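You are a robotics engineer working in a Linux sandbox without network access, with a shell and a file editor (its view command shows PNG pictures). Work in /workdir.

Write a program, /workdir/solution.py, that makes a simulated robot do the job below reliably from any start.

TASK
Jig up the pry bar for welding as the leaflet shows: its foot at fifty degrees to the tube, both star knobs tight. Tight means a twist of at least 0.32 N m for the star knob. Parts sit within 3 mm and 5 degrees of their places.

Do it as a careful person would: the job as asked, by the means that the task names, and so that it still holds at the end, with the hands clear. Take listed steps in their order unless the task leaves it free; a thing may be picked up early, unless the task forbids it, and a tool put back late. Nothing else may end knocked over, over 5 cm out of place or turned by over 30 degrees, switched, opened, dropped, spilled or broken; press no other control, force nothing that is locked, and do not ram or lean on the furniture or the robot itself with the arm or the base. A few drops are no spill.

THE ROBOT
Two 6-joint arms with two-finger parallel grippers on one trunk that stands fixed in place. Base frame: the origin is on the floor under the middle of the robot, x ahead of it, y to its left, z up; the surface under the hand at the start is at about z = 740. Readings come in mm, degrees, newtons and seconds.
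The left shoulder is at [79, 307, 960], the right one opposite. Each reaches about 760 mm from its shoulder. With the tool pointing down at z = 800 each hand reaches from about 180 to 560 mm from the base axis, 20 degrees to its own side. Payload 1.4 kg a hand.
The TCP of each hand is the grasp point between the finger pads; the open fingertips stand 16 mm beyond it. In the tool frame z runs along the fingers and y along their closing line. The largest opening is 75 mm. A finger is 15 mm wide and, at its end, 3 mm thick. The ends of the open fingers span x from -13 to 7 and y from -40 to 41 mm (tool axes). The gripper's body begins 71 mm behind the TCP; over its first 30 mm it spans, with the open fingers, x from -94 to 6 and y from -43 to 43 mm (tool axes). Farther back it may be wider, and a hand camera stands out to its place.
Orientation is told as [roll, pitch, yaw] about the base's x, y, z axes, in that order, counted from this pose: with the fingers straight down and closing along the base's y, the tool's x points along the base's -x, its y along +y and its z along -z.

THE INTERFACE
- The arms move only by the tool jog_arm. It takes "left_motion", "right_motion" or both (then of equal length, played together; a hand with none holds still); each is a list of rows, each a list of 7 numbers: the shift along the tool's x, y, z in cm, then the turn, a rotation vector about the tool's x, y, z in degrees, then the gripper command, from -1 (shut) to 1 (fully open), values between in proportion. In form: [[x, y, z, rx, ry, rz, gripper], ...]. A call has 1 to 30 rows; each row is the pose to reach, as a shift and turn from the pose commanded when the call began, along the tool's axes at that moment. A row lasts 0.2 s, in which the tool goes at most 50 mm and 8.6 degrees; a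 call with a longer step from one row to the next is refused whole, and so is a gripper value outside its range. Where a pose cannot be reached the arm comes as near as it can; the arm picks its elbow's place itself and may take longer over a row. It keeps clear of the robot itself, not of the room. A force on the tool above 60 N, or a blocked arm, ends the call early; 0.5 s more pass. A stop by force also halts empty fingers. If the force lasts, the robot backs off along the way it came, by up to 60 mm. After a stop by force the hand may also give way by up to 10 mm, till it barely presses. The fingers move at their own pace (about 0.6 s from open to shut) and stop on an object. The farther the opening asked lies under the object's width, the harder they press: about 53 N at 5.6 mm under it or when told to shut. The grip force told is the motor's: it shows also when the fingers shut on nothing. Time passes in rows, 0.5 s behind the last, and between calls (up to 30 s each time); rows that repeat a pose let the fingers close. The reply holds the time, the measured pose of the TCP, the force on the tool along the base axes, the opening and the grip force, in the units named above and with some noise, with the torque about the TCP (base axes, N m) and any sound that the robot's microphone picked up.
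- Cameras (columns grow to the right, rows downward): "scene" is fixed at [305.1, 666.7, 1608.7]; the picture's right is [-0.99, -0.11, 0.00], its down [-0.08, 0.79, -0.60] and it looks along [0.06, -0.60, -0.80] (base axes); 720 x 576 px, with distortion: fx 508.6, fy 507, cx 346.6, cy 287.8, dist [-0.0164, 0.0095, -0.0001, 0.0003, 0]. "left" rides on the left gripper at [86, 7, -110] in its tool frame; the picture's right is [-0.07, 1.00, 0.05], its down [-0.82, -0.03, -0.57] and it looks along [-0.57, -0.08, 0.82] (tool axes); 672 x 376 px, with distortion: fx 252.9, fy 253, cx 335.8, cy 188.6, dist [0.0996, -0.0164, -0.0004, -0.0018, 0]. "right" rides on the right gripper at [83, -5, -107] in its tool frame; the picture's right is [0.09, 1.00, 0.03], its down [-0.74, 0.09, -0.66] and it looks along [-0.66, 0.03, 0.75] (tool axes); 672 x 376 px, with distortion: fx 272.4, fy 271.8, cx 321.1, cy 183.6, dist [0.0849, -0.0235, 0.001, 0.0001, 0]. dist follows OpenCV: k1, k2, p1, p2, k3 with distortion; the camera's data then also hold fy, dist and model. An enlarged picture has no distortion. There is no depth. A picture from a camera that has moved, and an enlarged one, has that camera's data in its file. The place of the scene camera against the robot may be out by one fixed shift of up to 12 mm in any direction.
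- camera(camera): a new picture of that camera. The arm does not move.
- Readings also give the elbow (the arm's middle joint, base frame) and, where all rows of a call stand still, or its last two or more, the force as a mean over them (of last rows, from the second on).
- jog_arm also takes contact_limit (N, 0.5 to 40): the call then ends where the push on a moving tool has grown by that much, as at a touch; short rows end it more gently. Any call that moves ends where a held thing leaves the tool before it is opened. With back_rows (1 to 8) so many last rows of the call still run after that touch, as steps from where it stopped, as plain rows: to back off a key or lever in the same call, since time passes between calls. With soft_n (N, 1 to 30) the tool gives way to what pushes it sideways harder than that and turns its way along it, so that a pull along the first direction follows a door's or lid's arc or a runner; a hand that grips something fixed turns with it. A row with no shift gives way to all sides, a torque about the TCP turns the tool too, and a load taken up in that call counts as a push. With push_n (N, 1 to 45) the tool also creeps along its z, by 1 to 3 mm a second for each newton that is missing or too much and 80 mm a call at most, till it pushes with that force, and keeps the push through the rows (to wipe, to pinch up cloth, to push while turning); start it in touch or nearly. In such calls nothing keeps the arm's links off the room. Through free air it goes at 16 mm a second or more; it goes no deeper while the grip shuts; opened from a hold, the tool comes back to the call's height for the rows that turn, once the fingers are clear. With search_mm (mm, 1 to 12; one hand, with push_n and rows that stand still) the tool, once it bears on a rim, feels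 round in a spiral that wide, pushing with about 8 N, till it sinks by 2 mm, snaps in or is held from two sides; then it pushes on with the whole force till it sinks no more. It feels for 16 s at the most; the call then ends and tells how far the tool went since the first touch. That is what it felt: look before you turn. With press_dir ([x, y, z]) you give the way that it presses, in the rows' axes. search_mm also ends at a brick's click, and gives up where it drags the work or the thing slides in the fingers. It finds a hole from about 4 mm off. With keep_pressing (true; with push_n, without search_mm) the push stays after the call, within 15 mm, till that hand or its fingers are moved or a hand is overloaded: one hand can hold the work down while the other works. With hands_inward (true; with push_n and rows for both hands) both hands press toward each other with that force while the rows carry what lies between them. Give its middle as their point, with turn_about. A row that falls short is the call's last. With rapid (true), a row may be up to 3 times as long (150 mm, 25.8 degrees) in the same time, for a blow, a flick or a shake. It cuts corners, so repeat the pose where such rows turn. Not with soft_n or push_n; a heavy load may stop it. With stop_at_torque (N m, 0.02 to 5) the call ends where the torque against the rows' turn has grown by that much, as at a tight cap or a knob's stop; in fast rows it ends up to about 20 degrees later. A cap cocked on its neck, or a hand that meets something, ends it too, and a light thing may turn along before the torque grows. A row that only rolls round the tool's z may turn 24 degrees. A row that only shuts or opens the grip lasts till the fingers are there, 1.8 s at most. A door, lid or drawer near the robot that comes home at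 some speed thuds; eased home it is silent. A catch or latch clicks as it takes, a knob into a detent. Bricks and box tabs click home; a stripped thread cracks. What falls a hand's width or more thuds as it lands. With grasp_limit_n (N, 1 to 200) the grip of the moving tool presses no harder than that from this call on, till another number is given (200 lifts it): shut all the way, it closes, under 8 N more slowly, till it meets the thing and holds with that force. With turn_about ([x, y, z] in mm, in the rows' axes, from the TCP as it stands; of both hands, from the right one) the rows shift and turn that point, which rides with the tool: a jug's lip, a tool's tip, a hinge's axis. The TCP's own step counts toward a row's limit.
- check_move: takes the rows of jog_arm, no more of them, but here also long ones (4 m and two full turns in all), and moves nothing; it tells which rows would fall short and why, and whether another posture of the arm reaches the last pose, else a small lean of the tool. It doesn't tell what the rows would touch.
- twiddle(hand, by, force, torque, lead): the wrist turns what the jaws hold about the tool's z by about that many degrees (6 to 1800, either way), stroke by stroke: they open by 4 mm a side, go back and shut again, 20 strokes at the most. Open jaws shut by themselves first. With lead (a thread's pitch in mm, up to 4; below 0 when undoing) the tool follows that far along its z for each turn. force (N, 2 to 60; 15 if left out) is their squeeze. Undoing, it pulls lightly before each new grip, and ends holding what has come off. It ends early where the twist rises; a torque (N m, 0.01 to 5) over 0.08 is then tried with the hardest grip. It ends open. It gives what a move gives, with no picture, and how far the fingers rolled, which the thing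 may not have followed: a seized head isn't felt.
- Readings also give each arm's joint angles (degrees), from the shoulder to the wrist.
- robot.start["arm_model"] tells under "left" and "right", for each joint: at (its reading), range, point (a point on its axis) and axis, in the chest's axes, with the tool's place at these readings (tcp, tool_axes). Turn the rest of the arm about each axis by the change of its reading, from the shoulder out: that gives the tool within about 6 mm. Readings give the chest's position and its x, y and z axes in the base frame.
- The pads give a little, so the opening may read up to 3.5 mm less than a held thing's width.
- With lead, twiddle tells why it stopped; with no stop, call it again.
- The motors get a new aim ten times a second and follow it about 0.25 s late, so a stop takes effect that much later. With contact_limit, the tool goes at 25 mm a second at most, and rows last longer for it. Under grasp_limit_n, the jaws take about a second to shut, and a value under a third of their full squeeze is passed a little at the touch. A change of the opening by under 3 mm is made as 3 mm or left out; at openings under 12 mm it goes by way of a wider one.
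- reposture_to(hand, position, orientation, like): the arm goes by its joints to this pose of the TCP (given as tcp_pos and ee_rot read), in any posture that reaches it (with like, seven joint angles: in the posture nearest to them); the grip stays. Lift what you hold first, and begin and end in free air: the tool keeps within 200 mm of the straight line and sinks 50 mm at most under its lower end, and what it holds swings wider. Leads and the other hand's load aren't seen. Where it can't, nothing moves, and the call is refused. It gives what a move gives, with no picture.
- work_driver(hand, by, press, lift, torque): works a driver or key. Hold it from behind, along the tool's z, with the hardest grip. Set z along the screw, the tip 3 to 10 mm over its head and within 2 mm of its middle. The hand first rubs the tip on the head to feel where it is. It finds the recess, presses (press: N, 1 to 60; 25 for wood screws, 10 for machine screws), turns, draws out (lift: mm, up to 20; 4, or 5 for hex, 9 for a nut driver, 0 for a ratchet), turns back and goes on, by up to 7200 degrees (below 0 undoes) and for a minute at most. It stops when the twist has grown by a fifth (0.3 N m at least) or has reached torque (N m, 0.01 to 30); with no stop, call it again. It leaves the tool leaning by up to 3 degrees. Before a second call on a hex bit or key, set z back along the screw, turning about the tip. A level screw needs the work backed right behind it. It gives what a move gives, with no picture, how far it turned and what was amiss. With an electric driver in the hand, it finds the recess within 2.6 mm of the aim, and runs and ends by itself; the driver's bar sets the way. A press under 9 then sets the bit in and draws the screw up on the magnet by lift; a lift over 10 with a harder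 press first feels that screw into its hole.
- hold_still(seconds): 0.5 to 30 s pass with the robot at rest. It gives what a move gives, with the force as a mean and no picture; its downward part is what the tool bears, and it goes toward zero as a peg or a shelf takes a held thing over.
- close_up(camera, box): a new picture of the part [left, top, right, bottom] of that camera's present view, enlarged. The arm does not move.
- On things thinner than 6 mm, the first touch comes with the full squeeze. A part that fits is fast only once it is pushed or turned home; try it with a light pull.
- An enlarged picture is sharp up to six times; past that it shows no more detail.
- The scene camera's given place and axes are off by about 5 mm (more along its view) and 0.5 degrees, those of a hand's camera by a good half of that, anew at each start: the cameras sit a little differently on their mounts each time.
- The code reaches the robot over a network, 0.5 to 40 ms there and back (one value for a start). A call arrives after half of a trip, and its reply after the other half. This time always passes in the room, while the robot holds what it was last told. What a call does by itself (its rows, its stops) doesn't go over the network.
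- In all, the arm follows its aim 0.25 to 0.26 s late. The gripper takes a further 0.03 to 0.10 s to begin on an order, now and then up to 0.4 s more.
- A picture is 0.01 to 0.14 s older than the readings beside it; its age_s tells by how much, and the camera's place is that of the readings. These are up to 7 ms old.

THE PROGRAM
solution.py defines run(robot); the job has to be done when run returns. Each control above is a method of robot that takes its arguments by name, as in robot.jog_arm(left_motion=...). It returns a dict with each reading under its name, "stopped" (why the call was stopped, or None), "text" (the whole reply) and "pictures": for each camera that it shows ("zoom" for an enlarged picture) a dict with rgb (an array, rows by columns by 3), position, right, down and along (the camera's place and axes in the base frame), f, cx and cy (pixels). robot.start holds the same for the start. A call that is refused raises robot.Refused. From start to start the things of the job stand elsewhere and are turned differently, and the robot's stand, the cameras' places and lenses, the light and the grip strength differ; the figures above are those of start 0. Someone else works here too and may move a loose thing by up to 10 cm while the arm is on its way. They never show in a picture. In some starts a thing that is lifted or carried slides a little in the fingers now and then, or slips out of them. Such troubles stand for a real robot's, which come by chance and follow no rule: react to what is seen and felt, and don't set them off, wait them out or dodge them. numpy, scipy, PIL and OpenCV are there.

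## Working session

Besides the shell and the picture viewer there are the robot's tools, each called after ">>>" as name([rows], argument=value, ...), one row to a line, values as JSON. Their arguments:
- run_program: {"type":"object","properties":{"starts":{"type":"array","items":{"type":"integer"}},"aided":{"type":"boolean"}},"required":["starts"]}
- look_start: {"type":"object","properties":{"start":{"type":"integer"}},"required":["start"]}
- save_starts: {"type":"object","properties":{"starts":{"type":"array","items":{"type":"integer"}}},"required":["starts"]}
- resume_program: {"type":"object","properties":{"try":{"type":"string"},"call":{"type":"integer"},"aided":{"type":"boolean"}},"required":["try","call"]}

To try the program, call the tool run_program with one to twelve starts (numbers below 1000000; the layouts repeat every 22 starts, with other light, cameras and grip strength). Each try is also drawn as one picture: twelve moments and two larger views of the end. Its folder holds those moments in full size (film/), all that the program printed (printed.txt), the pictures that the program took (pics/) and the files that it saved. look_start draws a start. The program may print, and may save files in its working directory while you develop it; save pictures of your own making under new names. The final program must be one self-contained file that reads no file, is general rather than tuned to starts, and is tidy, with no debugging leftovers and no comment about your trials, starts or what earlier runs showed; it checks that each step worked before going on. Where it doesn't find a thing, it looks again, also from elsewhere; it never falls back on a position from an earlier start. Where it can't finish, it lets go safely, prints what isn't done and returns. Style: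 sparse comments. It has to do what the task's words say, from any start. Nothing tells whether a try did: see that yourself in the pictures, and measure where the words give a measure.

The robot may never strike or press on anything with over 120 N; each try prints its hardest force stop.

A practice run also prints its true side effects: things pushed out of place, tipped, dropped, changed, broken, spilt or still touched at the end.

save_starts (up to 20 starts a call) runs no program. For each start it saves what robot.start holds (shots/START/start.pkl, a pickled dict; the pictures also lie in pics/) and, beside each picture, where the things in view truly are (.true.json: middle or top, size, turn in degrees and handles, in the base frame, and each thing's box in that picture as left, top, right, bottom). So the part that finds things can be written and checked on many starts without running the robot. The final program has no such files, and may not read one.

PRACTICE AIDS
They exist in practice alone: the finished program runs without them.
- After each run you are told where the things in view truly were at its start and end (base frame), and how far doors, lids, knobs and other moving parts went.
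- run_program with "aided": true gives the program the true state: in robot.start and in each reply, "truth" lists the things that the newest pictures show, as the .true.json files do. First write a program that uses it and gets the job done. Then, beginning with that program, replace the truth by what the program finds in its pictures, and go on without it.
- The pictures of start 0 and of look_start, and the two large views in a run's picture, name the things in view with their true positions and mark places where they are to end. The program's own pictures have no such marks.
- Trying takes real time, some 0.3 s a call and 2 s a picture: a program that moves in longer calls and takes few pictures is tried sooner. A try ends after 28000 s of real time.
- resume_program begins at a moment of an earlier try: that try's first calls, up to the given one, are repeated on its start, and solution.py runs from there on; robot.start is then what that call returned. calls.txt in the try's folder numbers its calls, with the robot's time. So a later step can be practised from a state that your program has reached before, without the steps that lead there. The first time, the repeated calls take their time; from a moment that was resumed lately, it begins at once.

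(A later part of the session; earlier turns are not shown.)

```bash
cd /workdir && cat src/c_vision.py
```

```text
# ------------------------------------------------------------------ vision

def camera_pose(picture):
    axes = np.c_[picture["right"], picture["down"], picture["along"]]
    return pose(picture["position"], Rotation.from_matrix(axes).as_matrix())


def lookup(image, pixels, method=cv2.INTER_LINEAR):
    flat = np.reshape(pixels, (-1, 2)).astype(np.float32)
    grid = np.resize(flat, (len(flat) // 1024 + 1, 1024, 2))
    values = cv2.remap(image, grid, None, method).reshape((-1,) + image.shape[2:])
    return values[:len(flat)].reshape(np.shape(pixels)[:-1] + image.shape[2:])


class View:
    """An undistorted picture, the pose of its camera, and the robot's body at that moment."""

    def __init__(self, picture, T, robot_body, arm=None):
        self.rgb, self.T, self.robot_body = picture["rgb"], T, robot_body
        self.arm, self.q = arm, arm and arm.q
        self.f, self.middle = picture["f"], np.array([picture["cx"], picture["cy"]]) - 0.5
        self.size = np.array(self.rgb.shape[1::-1])

    @property
    def eye(self):
        return self.T[:3, 3]

    @property
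    def matrix(self):
        return np.array([(self.f, 0, self.middle[0]), (0, self.f, self.middle[1]), Z]) @ inv(self.T)[:3]

    def project(self, points):
        local = (points - self.eye) @ self.T[:3, :3]
        return local[..., :2] / np.maximum(local[..., 2:], 1) * self.f + self.middle

    def ground(self, pixels, height):
        rays = at_height((pixels - self.middle) / self.f, 1) @ self.T[:3, :3].T
        return self.eye + rays * (height - self.eye[2]) / np.minimum(rays[..., 2:], -1e-3)

    def inside(self, pixels, margin=2):
        return ((pixels >= margin) & (pixels < self.size - 1 - margin)).all(-1)

    def smooth(self, sigma):
        return cv2.GaussianBlur(self.rgb.astype(np.float32), (0, 0), sigma)

    def edges(self, points, tangents, reach, widths=None, colour=None, outward=None):
        """What the picture offers near model edges: the way across each, offsets along it in mm, and strengths."""
        pixels = self.project(points)
        across = unit(np.cross(tangents, points - self.eye))
        lengthwise = unit(self.project(points + 0.1 * tangents) - pixels)
        normal = lengthwise[:, ::-1] * (1, -1)
        gain = ((self.project(points + 0.1 * across) - pixels) * normal).sum(1) * 10
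        normal, gain = normal * np.sign(gain)[:, None], np.maximum(np.abs(gain), 1e-3)
        span = max(reach * np.median(gain), 2.5)
        blur = max(0.7, span / 14) if widths is None else 0.7
        steps = np.arange(-span, span + 0.01, 0.7 * blur)
        low, high = np.clip([pixels.min(0) - span - 12, pixels.max(0) + span + 14], 0, self.size).astype(int)
        image = cv2.GaussianBlur(self.rgb[low[1]:high[1], low[0]:high[0]].astype(np.float32), (0, 0), blur)
        line = (pixels - low)[:, None] + steps[:, None] * normal[:, None]

        def slope(at, direction):
            return lookup(image, at + blur * direction[:, None]) - lookup(image, at - blur * direction[:, None])

        if widths is None:
            response = norm(slope(line, normal))
            clean = np.maximum(response - 1.2 * norm(slope(line, lengthwise)), 0)
        else:
            half = (self.project(points + np.cross(Z, tangents) * widths[:, None] / 2) - pixels) * normal
            half = (np.maximum(np.abs(half.sum(1)), 1.2)[:, None] * normal)[:, None]
            rise, fall = slope(line - half, normal)[..., 0], -slope(line + half, normal)[..., 0]
            clean = response = 1.7 * np.sqrt(np.maximum(rise, 0) * np.maximum(fall, 0))
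        before, peak, after = response[:, :-2], response[:, 1:-1], response[:, 2:]
        clean, line = clean[:, 1:-1], line[:, 1:-1]
        floor = 4 + 0.06 * lookup(image, line).mean(-1)
        strength = clean ** 2 / (clean ** 2 + floor ** 2) * (peak >= before) * (peak > after)
        strength *= self.inside(line + low, 3)
        strength *= 0.7 + 0.3 * clean / np.maximum(clean.max(1, keepdims=True), 1e-6)
        fraction = np.clip(0.5 * (before - after) / np.minimum(before - 2 * peak + after, -1e-6), -1, 1)
        if colour:
            side = np.sign((outward * across).sum(1))
            out = (side[:, None] * normal * (1 + 1.5 * blur))[:, None]
            inner, outer = colour(lookup(image, line - out)), colour(lookup(image, line + out))
            strength *= 0.15 + 0.85 * np.where(side[:, None], inner * (1 - 0.5 * outer), np.maximum(inner, outer))
        return across, (steps[1:-1] + 0.7 * blur * fraction) / gain[:, None], strength, 1 / gain


class Thing:
    """A shape at a pose in the room."""

    def __init__(self, kind, shape, T):
        self.kind, self.shape, self.T = kind, shape, T

    @property
    def centre(self):
        return apply(self.T, self.shape.centre)

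    @property
    def body(self):
        return self.shape.body.moved(self.T)

    def blot_edges(self, mask, view):
        shape = self.shape
        i, _ = shape.visible(apply(inv(self.T), view.eye))
        ends = shape.points[i, None] + (shape.tangents[i] * shape.lengths[i, None])[:, None] * [[-0.5], [0.5]]
        ends = view.project(apply(self.T, ends))
        width = int(3 + 3 * view.f / norm(self.centre - view.eye))
        cv2.polylines(mask, np.int32(ends[view.inside(ends, -20).all(1)].round()), False, 0, width)

    def sight(self, view, T, cover, reach):
        shape = self.shape
        i, outward = shape.visible(apply(inv(T), view.eye))
        points = apply(T, shape.points[i] - outward * shape.inset[i, None])
        tangents = shape.tangents[i] @ T[:3, :3].T
        lengths = shape.lengths[i] * norm(np.cross(tangents, unit(points - view.eye)))
        seen = view.inside(view.project(points), 4) & ~cover.hides(points, view.eye)
        if seen.sum() < 3:
            return None
        colour = COLOURS.get(self.kind)
        offers = view.edges(points[seen], tangents[seen], reach, None, colour, outward[seen] @ T[:3, :3].T)
        return (points[seen], lengths[seen]) + offers


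class Plate(Thing):
    """The jig plate, known by the lines painted on it."""

    def __init__(self, T, scale):
        super().__init__("plate", plate_shape(scale), T)
        self.scale = scale

    def at(self, xy, z=0.0, yaw=0.0):
        return self.T @ pose(at_height(xy, z) * self.scale) @ spin(yaw)

    def sight(self, view, T, cover, reach):
        points, tangents = apply(T, MARK_POINTS * self.scale), MARK_TANGENTS @ T[:3, :3].T
        seen = view.inside(view.project(points), 4) & ~cover.hides(points, view.eye, -0.7)
        if seen.sum() < 3:
            return None
        return (points[seen], np.full(seen.sum(), 3.5)) + view.edges(points[seen], tangents[seen], reach,
                                                                    MARK_WIDTHS[seen] * self.scale)


class Fit:
    """The rigid motion of some things that lays their edges best onto the pictures.

    The spread (mm, degrees) or a full information matrix tells how far they may move,
    the slack how far each camera may be off, and the reaches how far edges are sought in each round.
    """

    def __init__(self, things, views, others=Body(), spread=(5, 10), reaches=(4, 2, 1), slack=0.0):
        self.centre = centre = np.mean([thing.centre for thing in things], 0)
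        radius = max(norm(thing.centre - centre) + thing.shape.radius for thing in things)
        covers = [(others + view.robot_body).between(centre, view.eye, radius + 15) for view in views]
        prior = np.diag(np.r_[np.zeros(6), np.repeat(np.maximum(np.broadcast_to(slack, len(views)), 0.01), 3) ** -2.0])
        prior[:6, :6] = spread if np.ndim(spread) == 2 else np.diag(np.repeat(spread, 3) ** -2.0)
        x = np.zeros(len(prior))
        self.expected, self.found, normal = np.zeros(len(views)), np.zeros(len(views)), prior
        for reach in reaches:
            blocks = []
            for v, (view, cover) in enumerate(zip(views, covers)):
                motion = shifted(self.motion_of(x), x[6 + 3 * v:9 + 3 * v])
                for thing in things:
                    sight = thing.sight(view, motion @ thing.T, cover, reach)
                    if sight:
                        points, lengths, across = sight[:3]
                        J = np.zeros((len(points), len(x)))
                        J[:, :3] = J[:, 6 + 3 * v:9 + 3 * v] = across
                        J[:, 3:6] = np.radians(np.cross(points - apply(motion, centre), across))
                        blocks.append((v, J, lengths, *sight[3:]))
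            step = np.zeros(len(x))
            for share in (0.7, 0.45, 0.3, 0.2):
                normal, pull = prior.copy(), -prior @ x
                self.expected[:], self.found[:] = 0, 0
                for v, J, lengths, offsets, strength, pixel in blocks:
                    misses = offsets - (J @ step)[:, None]
                    merit = strength / (1 + (misses / (share * reach + 0.7 * pixel[:, None])) ** 2) ** 2
                    best = np.arange(len(J)), merit.argmax(1)
                    weight = merit[best] * lengths / 10 / ((0.3 * pixel) ** 2 + 0.1 ** 2)
                    normal += J.T @ (J * weight[:, None])
                    pull += J.T @ (weight * offsets[best])
                    self.expected[v] += lengths.sum()
                    self.found[v] += lengths @ (strength / (1 + (misses / (0.5 + 0.6 * pixel[:, None])) ** 4)).max(1)
                step = np.linalg.solve(normal, pull)
            x[3:6], step[3:6] = rotvec(rot(step[3:6]) @ rot(x[3:6])), 0
            x += step
        self.motion, self.shifts = self.motion_of(x), x[6:].reshape(-1, 3)
        self.T = self.motion @ things[0].T
        self.covariance = np.linalg.inv(normal)[:6, :6]
        self.support = self.found.sum() / (self.expected.sum() + 10)

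    def motion_of(self, x):
        return shifted(turned(np.eye(4), x[3:6], self.centre), x[:3])


def tint(*ramps):
    """How well a colour suits a thing: a product of ramps over log(red / green) and log(green / blue)."""
    def share(rgb):
        red, green, blue = np.moveaxis(np.log(rgb + np.float32(10)), -1, 0)
        return np.prod([np.clip((a * (red - green) + b * (green - blue) - start) / (full - start), 0, 1)
                        for a, b, start, full in ramps], 0)
    return share


def blackish(rgb):
    top = np.maximum(np.maximum(rgb[..., 0], rgb[..., 1]), rgb[..., 2])
    return tint((1, 1, 0.5, 0.25), (1, 1, -0.4, -0.2), (1, 0, -0.25, -0.12))(rgb) / (1 + (top / 150) ** 6)


COLOURS = {
    "finger": lambda rgb: 1 / (1 + (rgb.max(-1) / 80) ** 4),
    "pin": tint((1, -0.6, 0.25, 0.7)),
    "chill": tint((1, 0, 0.25, 0.6), (-0.35, 1, -0.05, 0.15)),
    "strap": tint((-1, 0, 0.0, 0.22), (0, 1, -0.05, 0.1)),
    "saddle": tint((-1, -1, 0.1, 0.4), (0, -1, -0.05, 0.08)),
    "block": tint((-0.7, 1, 0.35, 0.85)),
    "knob": blackish,
}


def edge_pixels(image, mask=1):
    """The pixels on edges, the weakest first, with the slope across each and its strength."""
    dx, dy = (cv2.Sobel(np.log(image + 25), -1, *order) * 1000 for order in ((1, 0), (0, 1)))
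    rows, columns = np.nonzero(cv2.Canny(np.int16(dx), np.int16(dy), 90, 160, L2gradient=True) * mask)
    slopes = np.stack([dx[rows, columns], dy[rows, columns]], -1)
    slopes = slopes[np.arange(len(rows)), norm(slopes).argmax(1)]
    order = np.argsort(norm(slopes))
    return np.c_[columns, rows][order], slopes[order], (norm(slopes) / np.hypot(norm(slopes), 300))[order]


class Evidence:
    """What several pictures agree on in a box of space, cell by cell: colours, and level edges by direction."""

    CELL, WAYS = 4.0, 12

    def __init__(self, views, low, high, cover=Body(), explained=()):
        self.low = np.asarray(low, float)
        self.size = np.ceil((high - self.low) / self.CELL).astype(int) + 1
        self.heights = self.low[2] + self.CELL * np.arange(self.size[2])
        self.views, self.masks = views, []
        for view in views:
            pixels = np.stack(np.meshgrid(*[(np.arange(n // 8) + 0.5) * n / (n // 8) for n in view.size]), -1)
            spots = view.ground(pixels, low[2]).reshape(-1, 3)
            hidden = (view.robot_body + cover).hides(spots, view.eye, -4) | (unit(view.eye - spots)[:, 2] < 0.45)
            self.masks.append(cv2.resize(np.uint8(~hidden).reshape(pixels.shape[:2]), tuple(view.size)))
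            for thing in explained:
                thing.blot_edges(self.masks[-1], view)
        self.count = self.gather(np.float32(mask[::2, ::2]) for mask in self.masks) + 0.7

    def gather(self, half_size_images):
        total = np.zeros(self.size[::-1], np.float32)
        for view, image in zip(self.views, half_size_images):
            lens = view.matrix * [[1], [1], [2]]
            for layer, z in zip(total, self.heights):
                H = np.c_[lens[:, :2] * self.CELL, lens @ np.r_[self.low[:2], z, 1]]
                layer += cv2.warpPerspective(image, H, tuple(self.size[:2]), flags=cv2.WARP_INVERSE_MAP | 1)
        return total

    def votes(self, colour):
        images = (colour(cv2.pyrDown(view.rgb)) * mask[::2, ::2] for view, mask in zip(self.views, self.masks))
        return self.gather(np.float32(image) for image in images) / self.count

    def edges(self):
        volume = np.zeros((self.WAYS, *self.size[::-1]), np.float16)
        for view, mask in zip(self.views, self.masks):
            pixels, slopes, strength = edge_pixels(view.smooth(1.1), mask)
            spots = view.ground(pixels, self.heights[:, None, None])
            way = heading(view.ground(pixels + unit(slopes)[:, ::-1] * (1, -1), self.low[2]) - spots[0]) * self.WAYS / 180
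            cells = self.cells(spots)
            for parity in (0, 1):
                nearest = np.round((way - parity) / 2).astype(int) * 2 + parity
                share = strength * np.minimum(1.6 * (1 - np.abs(way - nearest)), 1)
                volume.reshape(self.WAYS, -1)[nearest % self.WAYS, cells] += share
        for k, count in enumerate(self.count):
            layer = np.float32(volume[:, k]) / count
            layer[:, 0, 0] = 0
            for way, image in enumerate(layer):
                volume[way, k] = 1.5 * cv2.GaussianBlur(image, (3, 3), 0.65) - 2 * cv2.blur(image, (11, 11))
        return volume

    def cells(self, points):
        """The number of the cell that holds each point; zero outside the box."""
        x, y, z = np.moveaxis(((points - self.low) / self.CELL + 1.5).astype(np.int32) - 1, -1, 0)
        inside = (x >= 0) & (y >= 0) & (z >= 0) & (x < self.size[0]) & (y < self.size[1]) & (z < self.size[2])
        return ((z * self.size[1] + y) * self.size[0] + x) * inside

    def middles(self, cells):
        return self.low + self.CELL * np.stack(np.unravel_index(cells, self.size[::-1])[::-1], 1)

    def blobs(self, colour, shape, known, count):
        """Places where most pictures show the colour and its surroundings do not."""
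        votes, wide = self.votes(colour) ** 2, int(shape.radius / 3) * 2 + 3
        contrast = ndimage.uniform_filter(votes, 3) - 1.5 * ndimage.uniform_filter(votes, (3, wide, wide))
        contrast = ndimage.gaussian_filter(np.maximum(contrast, 0) ** 2, (1, shape.radius / 16, shape.radius / 16))
        cells = np.flatnonzero((contrast > 1e-3) & (contrast == ndimage.maximum_filter(contrast, 3)))
        spots = self.middles(cells[np.argsort(-contrast.take(cells))])
        spots = spots[known.distance(spots) > -2]
        return spots[distinct(spots, count, 0.8 * shape.radius)]

    def level_poses(self, shape, rests, heights, known, count, rng):
        """Poses, resting between two heights, that lay the thing's level edges onto those of the pictures."""
        numbers = np.flatnonzero(self.edges > 0.1)
        ways, cells = np.divmod(numbers, self.size.prod())
        chance = np.float64(self.edges.take(numbers)) ** 4 * (known.distance(self.middles(cells), 4) > 3)
        if not chance.any():
            return []
        drawn = rng.choice(len(numbers), 150000, p=chance / chance.sum())
        rests = np.array(rests)[:, :3, :3]
        points, tangents = (np.array(column) for column in zip(*[self.level_edges(shape, R[2]) for R in rests]))
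        face, index = rng.integers(len(rests), size=len(drawn)), rng.integers(points.shape[1], size=len(drawn))
        spots, anchors = self.middles(cells[drawn]), points[face, index]
        lowest = spots[:, 2] - (anchors * rests[face, 2]).sum(1) + (rests[:, 2] @ shape.corners.T).min(1)[face]
        keep = (lowest > heights[0]) & (lowest < heights[1])
        if not keep.any():
            return []
        yaw = (ways[drawn] + rng.uniform(-0.5, 0.5, len(drawn))) * 180 / self.WAYS + 180 * (np.arange(len(drawn)) % 2)
        yaw -= heading(tangents @ np.swapaxes(rests, 1, 2))[face, index]
        R = rot(yaw[keep, None] * Z) @ rests[face[keep]]

        def score(poses):
            up = (poses[:, 2, :3] @ rests[:, 2].T).argmax(1)
            way = np.round(heading(tangents[up] @ np.swapaxes(poses[:, :3, :3], 1, 2)) * self.WAYS / 180)
            places = self.cells(apply(poses, points[up])) + way.astype(int) % self.WAYS * self.size.prod()
            return np.minimum(np.float32(self.edges.take(places)), 0.4).mean(1)

        turn = min(200 / shape.radius, 5) * np.array([0.5, 0.5, 1])
        stages = [(300, 20, 4, 1.5 * turn), (150, 30, 3, turn), (60, 40, 2, turn), (count, 40, 1.2, 0.6 * turn)]
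        return climb(score, pose(spots[keep] - (R @ anchors[keep, :, None])[..., 0], R), stages, rng, shape)[0]

    @staticmethod
    def level_edges(shape, up, count=70):
        points, tangents = (column[LOOKS @ up > 0.8].reshape(-1, 3) for column in shape.aspects[:2])
        level = np.random.default_rng(0).choice(np.flatnonzero(np.abs(tangents @ up) < 0.4), count)
        return points[level], tangents[level]


class Gallery:
    """Pictures of one place, brought to one scale and prepared to judge many poses of a thing at once."""

    WAYS = 8

    def __init__(self, kind, shape, centre, views, cover, leeway=25.0):
        self.shape, self.colour, self.sheets = shape, COLOURS.get(kind), []
        cell = 0.55 + shape.radius / 100
        self.size = size = 2 * int((1.15 * shape.radius + leeway) / cell)
        for view in views:
            R = rot(align(view.T[:3, 2], centre - view.eye)) @ view.T[:3, :3]
            ticks = ((np.arange(20) + 0.5) / 20 - 0.5) * size * cell
            spots = (centre + at_height(np.stack(np.meshgrid(ticks, ticks), -1)) @ R.T).reshape(-1, 3)
            near = spots + unit(view.eye - spots) * min(shape.radius, 30)
            hidden = (cover + view.robot_body).between(centre, view.eye, size * cell).hides(near, view.eye, -2)
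            free = np.float32(view.inside(view.project(spots), 6) & ~hidden).reshape(20, 20)
            corner = centre - (R[:, 0] + R[:, 1]) * size / 2 * cell
            H = view.matrix @ np.vstack([np.c_[R[:, :2] * cell / 2, corner], Z])
            image = cv2.pyrDown(cv2.warpPerspective(view.rgb, H, (2 * size, 2 * size), flags=cv2.WARP_INVERSE_MAP | 1,
                                                    borderMode=cv2.BORDER_REPLICATE))
            free = cv2.resize(free, (size, size))
            free[[0, -1]] = free[:, [0, -1]] = 0
            pixels, slopes, strength = edge_pixels(np.float32(image))
            layers = np.zeros((size, size, self.WAYS), np.float32)
            off = wrap((heading(slopes)[:, None] + 90) * self.WAYS / 180 - np.arange(self.WAYS), self.WAYS)
            layers[pixels[:, 1], pixels[:, 0]] = strength[:, None] * np.clip(2 - 2 * np.abs(off), 0, 1)
            layers = 1.5 * cv2.GaussianBlur(layers, (0, 0), 1.0) + 3 * cv2.GaussianBlur(layers, (0, 0), 3.0)
            layers -= 0.1 + cv2.blur(layers.mean(2), (21, 21))[..., None]
            paint = cv2.GaussianBlur(np.float32(self.colour(image)), (0, 0), 1.5) if self.colour else None
            self.sheets.append((np.float32(inv(pose(view.eye, R))), np.float32(norm(centre - view.eye) / cell),
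                                layers, paint, free))

    def score(self, poses):
        points, tangents, outward, lengths = self.shape.aspects
        total, weight = np.zeros(len(poses)), 0.5
        for to_camera, f, layers, paint, free in self.sheets:
            local = to_camera @ np.float32(poses)
            R, centres = local[:, :3, :3], apply(local, [self.shape.centre])
            look = ((centres @ R)[:, 0] @ LOOKS.T).argmin(1)
            x, y, z = np.moveaxis(R @ np.swapaxes(points[look], 1, 2) + local[:, :3, 3:], 1, 0)
            dx, dy, dz = np.moveaxis(R @ np.swapaxes(tangents[look], 1, 2), 1, 0)
            x, y = x / z, y / z

            def index(u, v):
                u, v = (np.clip(a + (self.size / 2 + 0.5), 0, self.size - 1).astype(np.int32) for a in (u, v))
                return v * self.size + u

            way = (np.arctan2(dy - y * dz, dx - x * dz) * (self.WAYS / np.pi) + (self.WAYS + 0.5)).astype(np.int32)
            here = index(f * x, f * y)
            merit = layers.take(here * self.WAYS + way % self.WAYS)
            if self.colour:
                ox, oy, _ = np.moveaxis(R @ np.swapaxes(outward[look], 1, 2), 1, 0) * 2.5
                merit += paint.take(index(f * x - ox, f * y - oy)) - paint.take(index(f * x + ox, f * y + oy))
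            total += (merit * free.take(here)).mean(1) * np.sqrt(lengths[look] / lengths.mean())
            weight += free[self.size // 4:-self.size // 4, self.size // 4:-self.size // 4].mean()
        return total / weight


def distinct(signatures, count, apart):
    """The first few rows that differ from each other."""
    left, chosen = np.arange(len(signatures)), []
    while len(left) and len(chosen) < count:
        chosen.append(left[0])
        left = left[norm(signatures[left] - signatures[left[0]]) > apart]
    return chosen


def climb(score, poses, stages, rng, shape=None):
    """Improves the best of many poses by ever smaller random steps; with a shape, keeps them varied."""
    values = np.concatenate([score(poses[i:i + 4000]) for i in range(0, len(poses), 4000)])
    centre = shape.centre if shape else np.zeros(3)
    for keep, count, shift, turn in stages:
        poses = poses[np.argsort(-values)[:8 * keep]]
        poses = poses[distinct(shape.signature(poses), keep, 6 + shape.radius / 12)] if shape else poses[:keep]
        steps = rng.normal(size=(len(poses), count, 6)) * np.r_[np.broadcast_to(shift, 3), np.broadcast_to(turn, 3)]
        steps[:, 0] = 0
        R = rot(steps[..., 3:]) @ poses[:, None, :3, :3]
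        tried = pose(apply(poses, [centre]) + steps[..., :3] - R @ centre, R)
        table = score(tried.reshape(-1, 4, 4)).reshape(len(poses), count)
        poses, values = tried[np.arange(len(poses)), table.argmax(1)], table.max(1)
    order = np.argsort(-values)
    return poses[order], values[order]


def dark_spots(view):
    light = np.log(view.smooth(1.2).max(2) + 10)
    return cv2.morphologyEx(light, cv2.MORPH_BLACKHAT, np.ones((25, 25))) > 0.6


def plate_guesses(view, height):
    """Poses of a plate of the drawn size that put two of its holes on two dark spots."""
    _, _, stats, middles = cv2.connectedComponentsWithStats(dark_spots(view).astype(np.uint8))
    spots = view.ground(middles, height)
    cell = norm(np.cross(view.ground(middles + (1, 0), height) - spots, view.ground(middles + (0, 1), height) - spots))
    area = stats[:, 4] * cell
    spots = spots[(area > 40) & (area < 420) & (stats[:, 4] > 0.45 * stats[:, 2] * stats[:, 3])]
    guesses = [np.zeros((0, 4, 4))]
    for a, b in itertools.combinations(HOLES[[0, 2, 3, 5, 7, 8, 9, 10]], 2):
        ratio = norm(spots[:, None] - spots) / norm(b - a)
        i, j = np.nonzero((ratio > 0.86) & (ratio < 1.12))
        if norm(b - a) > 150 and len(i):
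            R = spin(heading(spots[j] - spots[i]) - heading(b - a))[:, :3, :3]
            guesses.append(pose(view.eye + (spots[i] - view.eye) / ratio[i, j, None] - R @ a, R))
    return np.concatenate(guesses)


def seek_plate(view, guesses, scale, rng):
    def nearness(mask):
        near = np.exp(-cv2.distanceTransform((~mask).astype(np.uint8), cv2.DIST_L2, 3) / 4)
        return near - cv2.blur(near, (41, 41))

    lines = cv2.morphologyEx(view.smooth(0.7)[..., 0], cv2.MORPH_TOPHAT, np.ones((7, 7))) > 18
    cues = [(nearness(lines), MARK_POINTS[::6] * scale), (nearness(dark_spots(view)), HOLES * scale)]

    def score(poses):
        return sum(lookup(image, view.project(apply(poses, points))).mean(1) for image, points in cues)

    plate, fits = Plate(np.eye(4), scale), []
    for plate.T in climb(score, guesses, [(40, 60, 3, 1.5), (12, 100, 1.5, 0.8)], rng)[0][:5]:
        fits.append(Fit([plate], [view], spread=(20, 5), reaches=(10, 6, 3, 1.5)))
    return max(fits, key=lambda fit: fit.found[0])


def seek_leaflet(view, plate_centre, rng):
    """The leaflet that leans behind the plate: a light border round much print."""
    light = np.log(view.smooth(1.0).min(2) + 10)
    ink = cv2.morphologyEx(light, cv2.MORPH_BLACKHAT, np.ones((13, 13)))
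    paper = light + ink
    printed = np.minimum(cv2.blur(np.float32((ink > 0.45) & (paper > np.log(130))), (21, 21)) * 8, 1)
    light = cv2.blur(light, (3, 3))
    places = plate_centre + rng.normal((200, 30, 0), (70, 110, 0), (8000, 3))
    guesses, best = pose(places) @ spin(rng.uniform(-45, 45, len(places))), []
    for scale in (0.9, 0.96, 1.02, 1.08):
        def border(inset):
            up, side = 320 * scale - inset, 224 * scale - inset
            corners = [(up, side), (inset, side), (inset, -side), (up, -side)]
            return along(loop([a * unit((151, 0, 283)) + y * Y for a, y in corners]), 25)[0]

        inner = border(6)
        outer = inner + (inner - inner.mean(0)) * (0.11, 0.08, 0.11)
        page, beyond = np.vstack([border(50), border(110)]), border(-40)[::2]

        def score(poses):
            a, b, c, d = (view.project(apply(poses, points)) for points in (inner, outer, page, beyond))
            step = np.tanh(3 * (lookup(light, a) - lookup(light, b))) * view.inside(b)
            return step.mean(1) + lookup(printed, c).mean(1) - 0.5 * lookup(printed, d).mean(1)

        poses, values = climb(score, guesses, [(40, 60, (12, 12, 0), (0, 0, 3)), (8, 100, (4, 4, 0), (0, 0, 1))], rng)
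        best.append((values[0], scale, poses[0]))
    _, scale, T = max(best)
    return Thing("leaflet", leaflet_shape(scale), T)
```

```bash
cd /workdir && cat src/d_arm.py src/e_room.py src/f_search.py
```

```text
# -------------------------------------------------------------------- arms

class Trouble(Exception):
    """A step did not go as planned."""


OPEN = 75.0
# How far the joints' zeros, the arm's foot, the camera's mount, the sag and the plate's size may be off.
ERROR_SPREAD = np.r_[0.8, 1, 1, 3.5, 2.5, 2.5, 20, 13, 10, 0.4, 0.6, 0.2, 3, 3, 3, 0.3, 0.3, 0.3, 0.1, 0.1, 0.3, 0.2, 1]
SAG = np.array([0.17, 0.15, 0.62, 0.48])
TRUNK_LEAN = -0.9 * Y
JOINT_PLAY = 0.09


class Arm:
    """One arm: its readings, its moves, and a model of where its hand truly is."""

    def __init__(self, robot, side):
        self.robot, self.side, self.sign = robot, side, 1 if side == "left" else -1
        self.base = np.round(robot.start["chest position"]) + (60, 300 * self.sign, 0)
        self.read(robot.start)
        self.aim, self.opening = self.q, OPEN
        picture = robot.start["pictures"][side]
        self.given_mount = inv(forward(self.base, self.q)) @ camera_pose(picture)
        self.lens = View(picture, np.eye(4), None)
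        self.error = np.zeros(len(ERROR_SPREAD))
        self.sightings, self.mount_fit = [], None
        self.load, self.grip = None, None
        housing = apply(self.given_mount, box((-12, 12), (-12, 12), (-26, 0)))
        self.fittings = MOTOR + Body.of(housing, rod((-16, 0, -121), housing.mean(0), 6))
        self.fitting_points, self.outline = self.fittings.skin(11), (jaws(OPEN) + self.fittings).skin(18)
        rays = at_height(np.stack(np.meshgrid(np.linspace(-1.05, 1.05, 43), np.linspace(-0.55, 0.55, 23)), -1), 1)
        hidden = jaws(OPEN).hides(apply(self.given_mount, 300 * rays.reshape(-1, 3)), self.given_mount[:3, 3], -4)
        self.window = np.float32(~hidden).reshape(rays.shape[:2])

    def read(self, reply):
        R = Rotation.from_euler("xyz", reply[self.side + "_ee_rot"], degrees=True).as_matrix()
        self.q = inverse(self.base, pose(reply[self.side + "_tcp_pos"], R @ np.diag([-1, 1, -1])))[0]
        self.width = reply[self.side + "_width"]
        self.reply = reply

    def read_picture(self, picture):
        """A picture tells the arm's posture afresh."""
        self.q = inverse(self.base, camera_pose(picture) @ inv(self.given_mount))[0]

    def foot(self, error):
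        return pose(self.base + error[6:9], rot(TRUNK_LEAN + error[9:12]))

    @staticmethod
    def flex(q, error):
        lift, elbow, pitch = np.moveaxis(np.radians(np.cumsum(q[..., 1:4], -1)), -1, 0)
        swing = np.radians(q[..., 4])
        hand = np.sin(pitch) * np.cos(swing)
        fore = np.sin(elbow - np.radians(FOREARM_BEND)) + 0.3 * hand - 1
        levers = np.stack([0 * lift, 1.5 * np.sin(lift) + fore, fore, hand, np.cos(pitch) * np.sin(swing), 0 * lift], -1)
        return error[:6] + levers * np.r_[0, SAG + error[18:22], 0]

    def tool_at(self, q, error=None):
        error = self.error if error is None else error
        return self.foot(error) @ forward(0 * X, q + self.flex(q, error))

    @property
    def tool(self):
        return self.tool_at(self.q)

    def mount(self, error=None):
        error = self.error if error is None else error
        return shifted(turned(self.given_mount, error[15:18], self.given_mount[:3, 3]), error[12:15])

    def joints(self, T):
        """The joint readings that truly bring the tool to these poses, and their margin to the joints' ends."""
        q, margin = inverse(0 * X, inv(self.foot(self.error)) @ T)
        q = q - self.flex(q, self.error)
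        straight = (q[..., 2] - FOREARM_BEND - 8) / 2
        return q, np.minimum(np.minimum(q - LOW, HIGH - q).min(-1), np.minimum(straight, margin + 4))

    def body(self, q=None, fittings=True):
        q = self.q if q is None else q
        frames = self.foot(self.error) @ np.array(link_frames(0 * X, q + self.flex(q, self.error)))
        hand = (jaws(self.width) + (self.fittings if fittings else Body())).moved(frames[-1])
        return sum((link.moved(frame) for link, frame in zip(LINKS, frames)), hand)

    def note(self, view, fit):
        """Keeps where a picture of a known thing shows the hand's camera to have been."""
        nudged = self.tool_at(view.q + JOINT_PLAY * np.eye(6)) @ inv(self.tool_at(view.q))
        play = np.c_[apply(nudged, [fit.centre])[:, 0] - fit.centre, rotvec(nudged)]
        whiten = np.linalg.inv(np.linalg.cholesky(fit.covariance + play.T @ play))
        self.sightings.append((self.q, inv(view.T) @ fit.motion, fit.centre, whiten))

    def note_fingers(self, views):
        """Finds the camera's place on the hand from where it sees the open fingers."""
        for view in views:
            view.T, view.robot_body = self.given_mount, Body()
        fingers = Thing("finger", finger_shape(OPEN), np.eye(4))
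        fit = Fit([fingers], views, spread=(6, 0.3), reaches=(9, 5, 2.5, 1))
        fit.covariance += np.diag(np.repeat((0.3, 0.3), 3) ** 2)
        self.mount_fit = fit if fit.support > 0.35 else None

    def calibrate(self, origin, size_spread=1e-5):
        """Fits the model to all sightings; returns by what factor the plate is larger than assumed."""
        q, seen, centres, whiten = (np.array(column) for column in zip(*self.sightings))

        def misses(x):
            error = x * ERROR_SPREAD
            cameras = self.tool_at(q, error) @ self.mount(error)
            cameras[:, :3, 3] = origin + (cameras[:, :3, 3] - origin) / (1 + error[-1] * size_spread)
            motion = cameras @ seen
            table = (whiten @ np.c_[apply(motion, centres[:, None])[:, 0] - centres, rotvec(motion)][..., None])[..., 0]
            if self.mount_fit:
                fit = self.mount_fit
                motion = self.mount(error) @ inv(self.given_mount) @ fit.motion
                miss = np.r_[apply(motion, fit.centre) - fit.centre, rotvec(motion)]
                table = np.vstack([table, np.linalg.solve(np.linalg.cholesky(fit.covariance), miss)])
            return table

        x = np.zeros(len(ERROR_SPREAD))
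        for tolerance in (1e7, 1e4, 500, 60, 25, 25):
            table = misses(x)
            weight = np.repeat(1 / (1 + (table ** 2).sum(1) / tolerance), 6)
            J = np.stack([(misses(x + step) - table).ravel() / 1e-3 for step in 1e-3 * np.eye(len(x))], 1)
            x = x - np.linalg.solve(J.T @ (J * weight[:, None]) + np.eye(len(x)), J.T @ (weight * table.ravel()) + x)
        self.error = x * ERROR_SPREAD
        return 1 + self.error[-1] * size_spread

    def send(self, path, openings=None, **options):
        """Plays joint waypoints, one a row; returns why the arm stopped early, if it did."""
        path = np.reshape(path, (-1, 6))
        openings = np.broadcast_to(self.opening if openings is None else openings, len(path))
        for rows in np.array_split(np.arange(len(path)), -(-len(path) // 30)):
            steps = inv(forward(self.base, self.aim)) @ forward(self.base, path[rows])
            motion = np.c_[steps[:, :3, 3] / 10, rotvec(steps), np.clip(2 * openings[rows] / OPEN - 1, -1, 1)]
            self.read(self.robot.jog_arm(**{self.side + "_motion": motion.tolist()}, **options))
            self.aim, self.opening = path[rows[-1]], openings[rows[-1]]
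            if self.reply["stopped"] or "push_n" in options or "soft_n" in options:
                self.aim = self.q
                return self.reply["stopped"]
        return None

    def rows(self, corners, step=45.0, turn=8.0):
        """Waypoints through the corners of a joint path that start and end gently."""
        fine = np.concatenate([np.linspace(a, b, 30) for a, b in zip([self.aim] + list(corners), corners)])
        tools = forward(self.base, fine)
        distance, angle = gap(tools[:-1], tools[1:])
        clock = np.r_[0, np.cumsum(np.maximum(distance / step, angle / turn) + 1e-9)]
        count = int(np.ceil(clock[-1] + 0.99))
        pace = np.r_[0.5, np.ones(count - 2), 0.5] if count > 1 else np.ones(1)
        times = np.cumsum(pace) / pace.sum() * clock[-1]
        return np.stack([np.interp(times, clock, column) for column in fine.T], 1)

    def move(self, corners, **options):
        stopped = self.send(self.rows(corners, *((30, 6) if self.load else ())), **options)
        if stopped:
            raise Trouble(f"the {self.side} arm was stopped: {stopped}")


# -------------------------------------------------------------------- room

BENCH_GUESS = 740.0
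AREA = np.array([(130.0, -580), (880, 800)])
WORK_RADIUS = 655.0
FINGER_SKIN = np.vstack([Body.of(FINGER[0]).skin(3.5), Body.of(*FINGER[1:]).skin(7)])
PALM_SKIN = PALM.skin(11)
LINK_SKINS = [link.skin(28) for link in LINKS]


def jaw_points(width):
    finger = FINGER_SKIN + Y * width / 2
    return np.vstack([finger, finger * (1, -1, 1), PALM_SKIN])


class Room:
    """The two arms, the cameras, and all that is known to stand on the bench."""

    def __init__(self, robot):
        self.robot, self.rng = robot, np.random.default_rng(0)
        self.arms = [Arm(robot, "left"), Arm(robot, "right")]
        picture = robot.start["pictures"]["scene"]
        self.scene = View(picture, camera_pose(picture), None)
        self.bench = BENCH_GUESS
        self.plate, self.leaflet, self.fixtures, self.parts = None, None, [], []
        self.berths = {}

    def other(self, arm):
        return self.arms[arm is self.arms[0]]

    def standing(self, *left_out):
        """The solids of everything on the bench."""
        left_out += tuple(arm.load for arm in self.arms)
        return Body(s for thing in self.fixtures + self.parts if thing not in left_out for s in thing.body.solids)

    def in_the_way_of(self, arm):
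        other = self.other(arm)
        carried = other.load.shape.body.moved(other.tool @ other.grip) if other.load else Body()
        return self.standing() + other.body() + carried + TRUNK

    def elbow_room(self, points):
        """How far points lie inside the space that is free of walls: round the robot, and round the jig."""
        xy, side = points[..., :2], self.scene.eye[1]
        own = np.min([xy[..., 1] - min(-440, side), max(440, side) - xy[..., 1], 480 - xy[..., 0]], 0)
        return np.maximum(own, WORK_RADIUS - norm(xy - self.plate.T[:2, 3])) if self.plate else own

    def clearance(self, arm, q, obstacles, floor=None, limit=40.0):
        """How far the arm and its load stay from everything, itself included, in each of these postures."""
        q = np.reshape(q, (-1, 6))
        frames = arm.foot(arm.error) @ np.array(link_frames(0 * X, q + arm.flex(q, arm.error)))
        outline = np.vstack([arm.outline, apply(arm.grip, arm.load.shape.skin)]) if arm.load else arm.outline
        hand = apply(frames[-1], outline)
        points = np.concatenate([hand] + [apply(frames[i], LINK_SKINS[i]) for i in (2, 3)], 1)
        gaps = [obstacles.distance(points, limit).min(1), self.elbow_room(points).min(1) + 25,
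                points[..., 2].min(1) - (self.bench if floor is None else floor)]
        far_out = hand[:, norm(outline + TOOL) > 80]
        gaps += [LINKS[i].distance(apply(inv(frames[i]), far_out), limit).min(1) + 15 for i in range(3)]
        wrist_reach = (inv(frames[0]) @ frames[4])[:, 0, 3]
        return np.min(gaps + [wrist_reach - 50], 0)

    def travel(self, arm, goal, margin=25.0):
        """Takes the arm to a posture along a path that touches nothing."""
        obstacles, start = self.in_the_way_of(arm), arm.q
        ends = arm.tool_at(np.array([start, goal]))
        snug = np.minimum(self.clearance(arm, [start, goal], obstacles), margin)
        known = {}

        def free(a, b):
            key = a.tobytes() + b.tobytes()
            if key not in known:
                q = np.linspace(a, b, 3 + int(np.abs(b - a) @ (6, 6, 5, 3, 3, 2) / 25))
                distance, angle = gap(ends[:, None], arm.tool_at(q)[None])
                need = np.minimum(snug[:, None] - 3 + 0.12 * distance + 0.1 * angle, margin).min(0)
                known[key] = (self.clearance(arm, q, obstacles) >= need).all()
            return known[key]

        def raised(q, T, height):
            up, spare = arm.joints(shifted(T, height * Z))
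            return up if spare > 1 else np.clip(q - (0, height / 7, 0, 0, 0, 0), LOW + 2, HIGH - 2)

        def routes():
            yield [goal]
            for height in (50, 110, 180):
                yield [raised(start, ends[0], height), raised(goal, ends[1], height), goal]
            for attempt in range(150):
                share = self.rng.uniform(0, 1, 6)
                via = start + share * (goal - start) + (0, -20, 5, 0, 0, 0) + self.rng.normal(0, 8 + attempt / 5, 6)
                heights = self.rng.choice([0, 50, 110], 2)
                yield [raised(start, ends[0], heights[0]), np.clip(via, np.maximum(LOW, (-999, -999, 25, -999, -999, -999)) + 4, HIGH - 4),
                       raised(goal, ends[1], heights[1]), goal]

        for route in routes():
            if all(free(a, b) for a, b in zip([start] + route, route)):
                return arm.move(route)
        raise Trouble(f"the {arm.side} arm finds no free path")

    def choose_berth(self, arm, spots):
        """A posture clear of the work that hides few of these spots from the scene camera."""
        q = self.rng.uniform((0, -70, 70, 0, 0, -60), (135, 45, 160, 82, 0, 60), (500, 6)) * (arm.sign, 1, 1, 1, 1, 1)
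        q = np.vstack([self.berths.get(arm, q[0]), q])
        hand = apply(arm.tool_at(q), arm.outline)
        compact = (norm((hand - arm.base)[..., :2]).max(1) < 400) & (hand[..., 0].max(1) < 330)
        aside = ((hand[..., 1] * arm.sign).min(1) > 400) & bool(self.plate)
        q = q[compact | aside]
        q = q[self.clearance(arm, q, self.standing() + TRUNK, self.bench + 130) > 35][:70]
        hidden = [arm.body(posture).hides(spots, self.scene.eye, -15).mean() for posture in q]
        return q[np.argmin(hidden + np.minimum(norm(q - arm.q), 50) / 2000 + np.abs(q[:, 0] - 60 * arm.sign) / 3000)]

    def clear_view(self, spots):
        for arm in self.arms:
            self.berths[arm] = self.choose_berth(arm, spots)
            self.park(arm)

    def park(self, arm):
        if np.abs(arm.q - self.berths[arm]).max() > 3:
            self.travel(arm, self.berths[arm])

    def picture(self, arm, frame):
        """A close-up by an arm's camera, or by the scene camera if no arm is given."""
        reply = self.robot.close_up(camera=arm.side if arm else "scene", box=[float(v) for v in np.ravel(frame)])
        if arm:
            arm.read_picture(reply["pictures"]["zoom"])
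        robot_body = sum((a.body(fittings=a is not arm) for a in self.arms), TRUNK)
        return View(reply["pictures"]["zoom"], self.camera(arm).T, robot_body, arm)

    def camera(self, arm):
        if arm is None:
            return self.scene
        arm.lens.T = arm.tool @ arm.mount()
        return arm.lens

    def picture_of(self, arm, points, border=8.0):
        """A close-up of these points with a border in mm, or None if the camera does not face them."""
        lens = self.camera(arm)
        pixels = lens.project(points)
        border = border * lens.f / norm(points - lens.eye).min() + 3
        low, high = np.clip([pixels.min(0) - border, pixels.max(0) + border], 0, lens.size)
        if (high - low).min() < border:
            return None
        half = lens.size / 2 * max(((high - low) / lens.size).max(), 1 / 7)
        middle = np.clip((low + high) / 2, half, lens.size - half)
        return self.picture(arm, [middle - half, middle + half])

    def viewpoints(self, arm, target, distance, slant, count=1500, above=17.0):
        """Postures in which the hand's camera sees the target over its fingers."""
        angles = self.rng.uniform((-180, 180 - slant[1], -180), (180, 180 - slant[0], 180), (count, 3))
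        R = Rotation.from_euler("ZYZ", angles, degrees=True).as_matrix()
        cameras = pose(target - R[..., 2] * self.rng.uniform(*distance, (count, 1)), R @ rot(-above * X))
        q, margin = arm.joints(cameras @ inv(arm.mount()))
        return q[margin > 5]

    def go_to_first(self, arm, postures, floor):
        """Goes to the first of these postures that is free and can be reached."""
        obstacles = self.in_the_way_of(arm)
        free = (q for q in postures[:150] if self.clearance(arm, q, obstacles, floor)[0] > 30)
        for q in itertools.islice(free, 3):
            try:
                self.travel(arm, q)
                return True
            except Trouble:
                continue
        return False

    def outlook(self, arm, cameras, spots):
        """What the hand's camera, from each of these poses, would tell about each spot, as a 3 x 3 matrix."""
        local, rays = apply(inv(cameras), spots), spots - cameras[:, None, :3, 3]
        free = lookup(arm.window, (local[..., :2] / np.maximum(local[..., 2:], 1) + (1.05, 0.55)) * 20)
        way = unit(rays)
        weight = free * np.minimum(250 / norm(rays), 1.2) ** 2 * np.interp(-way[..., 2], (0.5, 0.75, 0.97, 1), (0, 1, 1, 0.5))
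        return weight[..., None, None] * (np.eye(3) - way[..., None] * way[..., None, :])

    def tour(self, arm, spots, count, distance, floor, knowledge):
        """Takes the hand's camera to places that show the spots from many sides, and halts at each."""
        aims = spots[self.rng.integers(len(spots), size=8000)]
        q = self.viewpoints(arm, aims, distance, (5, 50), len(aims))
        q = q[np.abs(q[:, 4]) < 50][:400]
        q = q[self.clearance(arm, q, self.in_the_way_of(arm), floor) > 30] if len(q) else q
        outlooks, chosen = self.outlook(arm, arm.tool_at(q) @ arm.mount(), spots) if len(q) else [], []
        for _ in range(min(count, len(q))):
            best = np.log(np.linalg.det(knowledge + outlooks)).sum(1).argmax()
            knowledge += outlooks[best]
            outlooks[best] = 0
            chosen.append(q[best])
        while chosen:
            chosen.sort(key=lambda posture: -norm((posture - arm.q) * (2, 1, 1, 1, 1, 1)))
            if self.go_to_first(arm, [chosen.pop()], floor):
                yield

    def likely_spots(self, count):
        side = self.rng.normal((0, 380, 0), (150, 130, 0), (count, 3)) * self.rng.choice([-1, 1], (count, 1))
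        spots = at_height(self.plate.T[:2, 3], self.bench + 20) + side @ self.leaflet.T[:3, :3].T
        return spots[((spots[:, :2] > AREA[0]) & (spots[:, :2] < AREA[1])).all(1)]

    def survey(self):
        """Pictures of the bench on both sides of the plate."""
        spots = self.likely_spots(300)
        xs, ys = np.linspace(*AREA[:, 0], 3), np.linspace(*AREA[:, 1], 5)
        views = [self.picture_of(None, box(x, y, [self.bench + 20]), 0) for x in zip(xs, xs[1:]) for y in zip(ys, ys[1:])]
        knowledge = np.tile(0.3 * np.eye(3), (len(spots), 1, 1))
        for arm in self.arms:
            for _ in self.tour(arm, spots, 8, (220, 340), self.bench + 85, knowledge):
                views.append(self.picture(arm, [(0, 0), arm.lens.size]))
            self.park(arm)
        return [view for view in views if view]

    def spot_plate(self):
        """A fit of the plate, at its drawn size, to the scene camera's picture."""
        height = BENCH_GUESS + PLATE_TOP
        for xs, ys in (((270, 720), (-220, 470)), ((180, 760), (-450, 200)), ((180, 760), (0, 700))) * 2:
            self.clear_view(self.rng.uniform((xs[0], ys[0], height), (xs[1], ys[1], height), (200, 3)))
            view = self.picture_of(None, box(xs, ys, [height]))
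            guesses = plate_guesses(view, height) if view else []
            if len(guesses):
                fit = self.refit_plate(seek_plate(view, guesses, 1.0, self.rng))
                if fit.found[0] > 250 and fit.support > 0.5:
                    return fit
        raise Trouble("the jig plate is not to be seen")

    def refit_plate(self, rough):
        view = self.picture_of(None, apply(rough.T, MARK_POINTS))
        return Fit([Plate(rough.T, 1.0)], [view], spread=(20, 5), reaches=(6, 3, 1.5)) if view else rough

    def level_on(self, fit):
        """Levels the room's frame on the plate; its size follows from the guessed height until the arms know better."""
        eye = self.scene.eye
        scale = (eye[2] - BENCH_GUESS - PLATE_TOP) / (eye[2] - fit.T[2, 3])
        seen = pose(eye + (fit.T[:3, 3] - eye) * scale, fit.T[:3, :3])
        level = pose(seen[:3, 3]) @ spin(heading(seen[:3, 0]))
        self.scene.T, fit.T = level @ inv(seen) @ self.scene.T, level @ inv(seen) @ fit.T
        self.plate = Plate(level, scale)
        whole = self.picture(None, [(0, 0), self.scene.size])
        self.leaflet = seek_leaflet(whole, at_height(level[:2, 3], self.bench), self.rng)
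        self.fixtures = [self.plate, self.leaflet]

    def find_plate(self):
        fit = self.spot_plate()
        self.level_on(fit)
        self.clear_view(np.vstack([apply(self.plate.T, MARK_POINTS[::2]), self.likely_spots(150)]))
        self.level_on(max(fit, self.refit_plate(fit), key=lambda each: each.found[0]))

    def sight_plate(self, arm, lost=False):
        """Looks at the plate through the hand's camera and improves the arm's model by it."""
        plate = self.plate
        view = self.picture_of(arm, apply(plate.T, MARK_POINTS * plate.scale), 40 if lost else 5)
        if view is None:
            return None
        if lost:
            turns, shifts = self.rng.normal(0, 3.2, (6000, 3)), self.rng.normal(0, 8, (6000, 3))
            share = self.rng.uniform(0, 1.5, (6000, 1))
            guesses = shifted(turned(plate.T, turns * share, arm.tool[:3, 3]), shifts * share)
            fit = seek_plate(view, guesses, plate.scale, self.rng)
            fit.motion = fit.T @ inv(plate.T)
        else:
            fit = Fit([plate], [view], self.standing(), (3, 1), (3, 1.5, 1))
        if fit.found[0] < (300 if lost else 80) or fit.support < 0.45:
            return None
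        arm.note(view, fit)
        return fit

    def learn_arms(self):
        """Looks at the plate from several sides to learn each arm's errors and the plate's size."""
        origin, factors = self.plate.T[:3, 3], []
        for arm in self.arms:
            tried, fingers = [], []
            while len(arm.sightings) < 8 and len(tried) < 16:
                q = self.viewpoints(arm, origin, (230, 400), (5, 50), 4000, 12)
                q = q[np.abs(q[:, 4]) < 55]
                novelty = norm((q[:, None] - tried) * (2, 1, 1, 1, 1.5, 0.6)).min(1) if tried else -norm(q[:, 4:])
                order = np.argsort(-novelty)
                reached = self.go_to_first(arm, q[order], self.bench + 75)
                tried.append(arm.q if reached else q[order[0]])
                if reached and self.sight_plate(arm, lost=True):
                    if len(fingers) < 3:
                        fingers.append(self.picture_of(arm, apply(arm.tool, box((-30, 6), (-48, 48), (-12, 16))), 4))
                        arm.note_fingers(fingers)
                    factor = arm.calibrate(origin, 0.015)
            if len(arm.sightings) < 4:
                raise Trouble(f"the {arm.side} hand's camera does not find the plate")
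            factors.append(factor)
            self.park(arm)
        return factors

    def rescale(self, factor):
        origin = self.plate.T[:3, 3]

        def grown(T):
            return pose(origin + (T[:3, 3] - origin) * factor, T[:3, :3])

        self.scene.T = grown(self.scene.T)
        self.plate = self.fixtures[0] = Plate(self.plate.T, self.plate.scale * factor)
        self.bench = origin[2] - PLATE_TOP * self.plate.scale
        for arm in self.arms:
            arm.sightings = [(q, inv(grown(inv(seen))), *rest) for q, seen, *rest in arm.sightings]
            arm.calibrate(origin)

    def recalibrate(self, views, landmarks):
        """Improves the arms' models by what these pictures show of known things."""
        for arm in self.arms:
            own = [view for view in views if view.arm is arm]
            for view, thing in itertools.product(own, landmarks):
                fit = Fit([thing], [view], self.standing(thing), (8, 1.5), (12, 6, 3, 1.5))
                if fit.found[0] > 400 and fit.support > 0.5:
                    arm.note(view, fit)
            arm.calibrate(self.plate.T[:3, 3])
            for view in own:
                view.T = arm.tool_at(view.q) @ arm.mount()


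# ------------------------------------------------------------ finding things

def best_views(views, centre, radius, cover, count=6):
    """The pictures that show a place best, each from another side."""
    spots = centre + at_height(np.vstack([circle(radius, 6), circle(radius / 2, 6)]))
    ranked, chosen = [], []
    for view in views:
        inside, ray = view.inside(view.project(spots), 6), view.eye - centre
        if inside.any():
            seen = inside & ~(cover + view.robot_body).hides(spots + 25 * unit(ray), view.eye)
            ranked.append((seen.mean() * min(view.f / norm(ray), 1.6) * min(unit(ray)[2] / 0.6, 1) ** 2, view, inside))
    for quality, view, inside in sorted(ranked, key=lambda row: -row[0]):
        shown = np.any([inside & False] + [other for earlier, other in chosen if norm(earlier.eye - view.eye) < 3], 0)
        if quality > 0.2 and (inside & ~shown).mean() > 0.2:
            chosen.append((view, inside))
    return [view for view, _ in chosen[:count]]


def plausible(shape, floor, known, centre):
    """A penalty for poses that sink into something or hang in the air."""
    near = known.between(centre, centre + Z, shape.radius + 60)
    probes = shape.skin[distinct(shape.skin, 30, shape.radius / 2.5)]

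    def penalty(poses):
        points = apply(poses, probes)
        lowest = np.minimum(points[..., 2] - floor, near.distance(points, 20)).min(1)
        return 0.02 * np.maximum(-lowest - 3, 0) + 0.005 * np.clip(lowest - 5, 0, 15)

    return penalty


def match_near(room, kind, shape, spot, views, known, seeds=(), leeway=None):
    """The likeliest poses of a thing near a spot, with their scores."""
    rng, leeway = room.rng, leeway or 3 + shape.radius / 8
    gallery = Gallery(kind, shape, spot, best_views(views, spot, shape.radius, known), known, 15 + 2 * leeway)
    penalty = plausible(shape, room.bench, known, spot)
    if len(seeds):
        flips = pose(shape.centre) @ pose(R=rot([0 * X, 180 * X, 180 * Y, 180 * Z])) @ pose(-shape.centre)
        poses = (np.array(seeds)[:, None] @ flips).reshape(-1, 4, 4)
    else:
        rests = np.array([T[:3, :3] for T, _ in shape.rests])
        R = rests[rng.integers(len(rests), size=int(50 * shape.radius))]
        R[::3], R[1::6] = rot(rng.normal(0, 300, (len(R[::3]), 3))), np.eye(3)
        R = rot(rng.uniform(0, 360, (len(R), 1)) * Z) @ R
        poses = pose(spot + rng.normal(0, leeway, (len(R), 3)) - R @ shape.centre, R)
    turn = min(300 / shape.radius, 10)
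    stages = [(70, 25, 3.5, 1.3 * turn), (35, 30, 2.5, turn), (16, 40, 1.6, 0.7 * turn), (8, 50, 1, 0.4 * turn),
              (3, 60, 0.6, 0.25 * turn)]
    return climb(lambda tried: gallery.score(tried) - penalty(tried), poses, stages, rng, shape)
```

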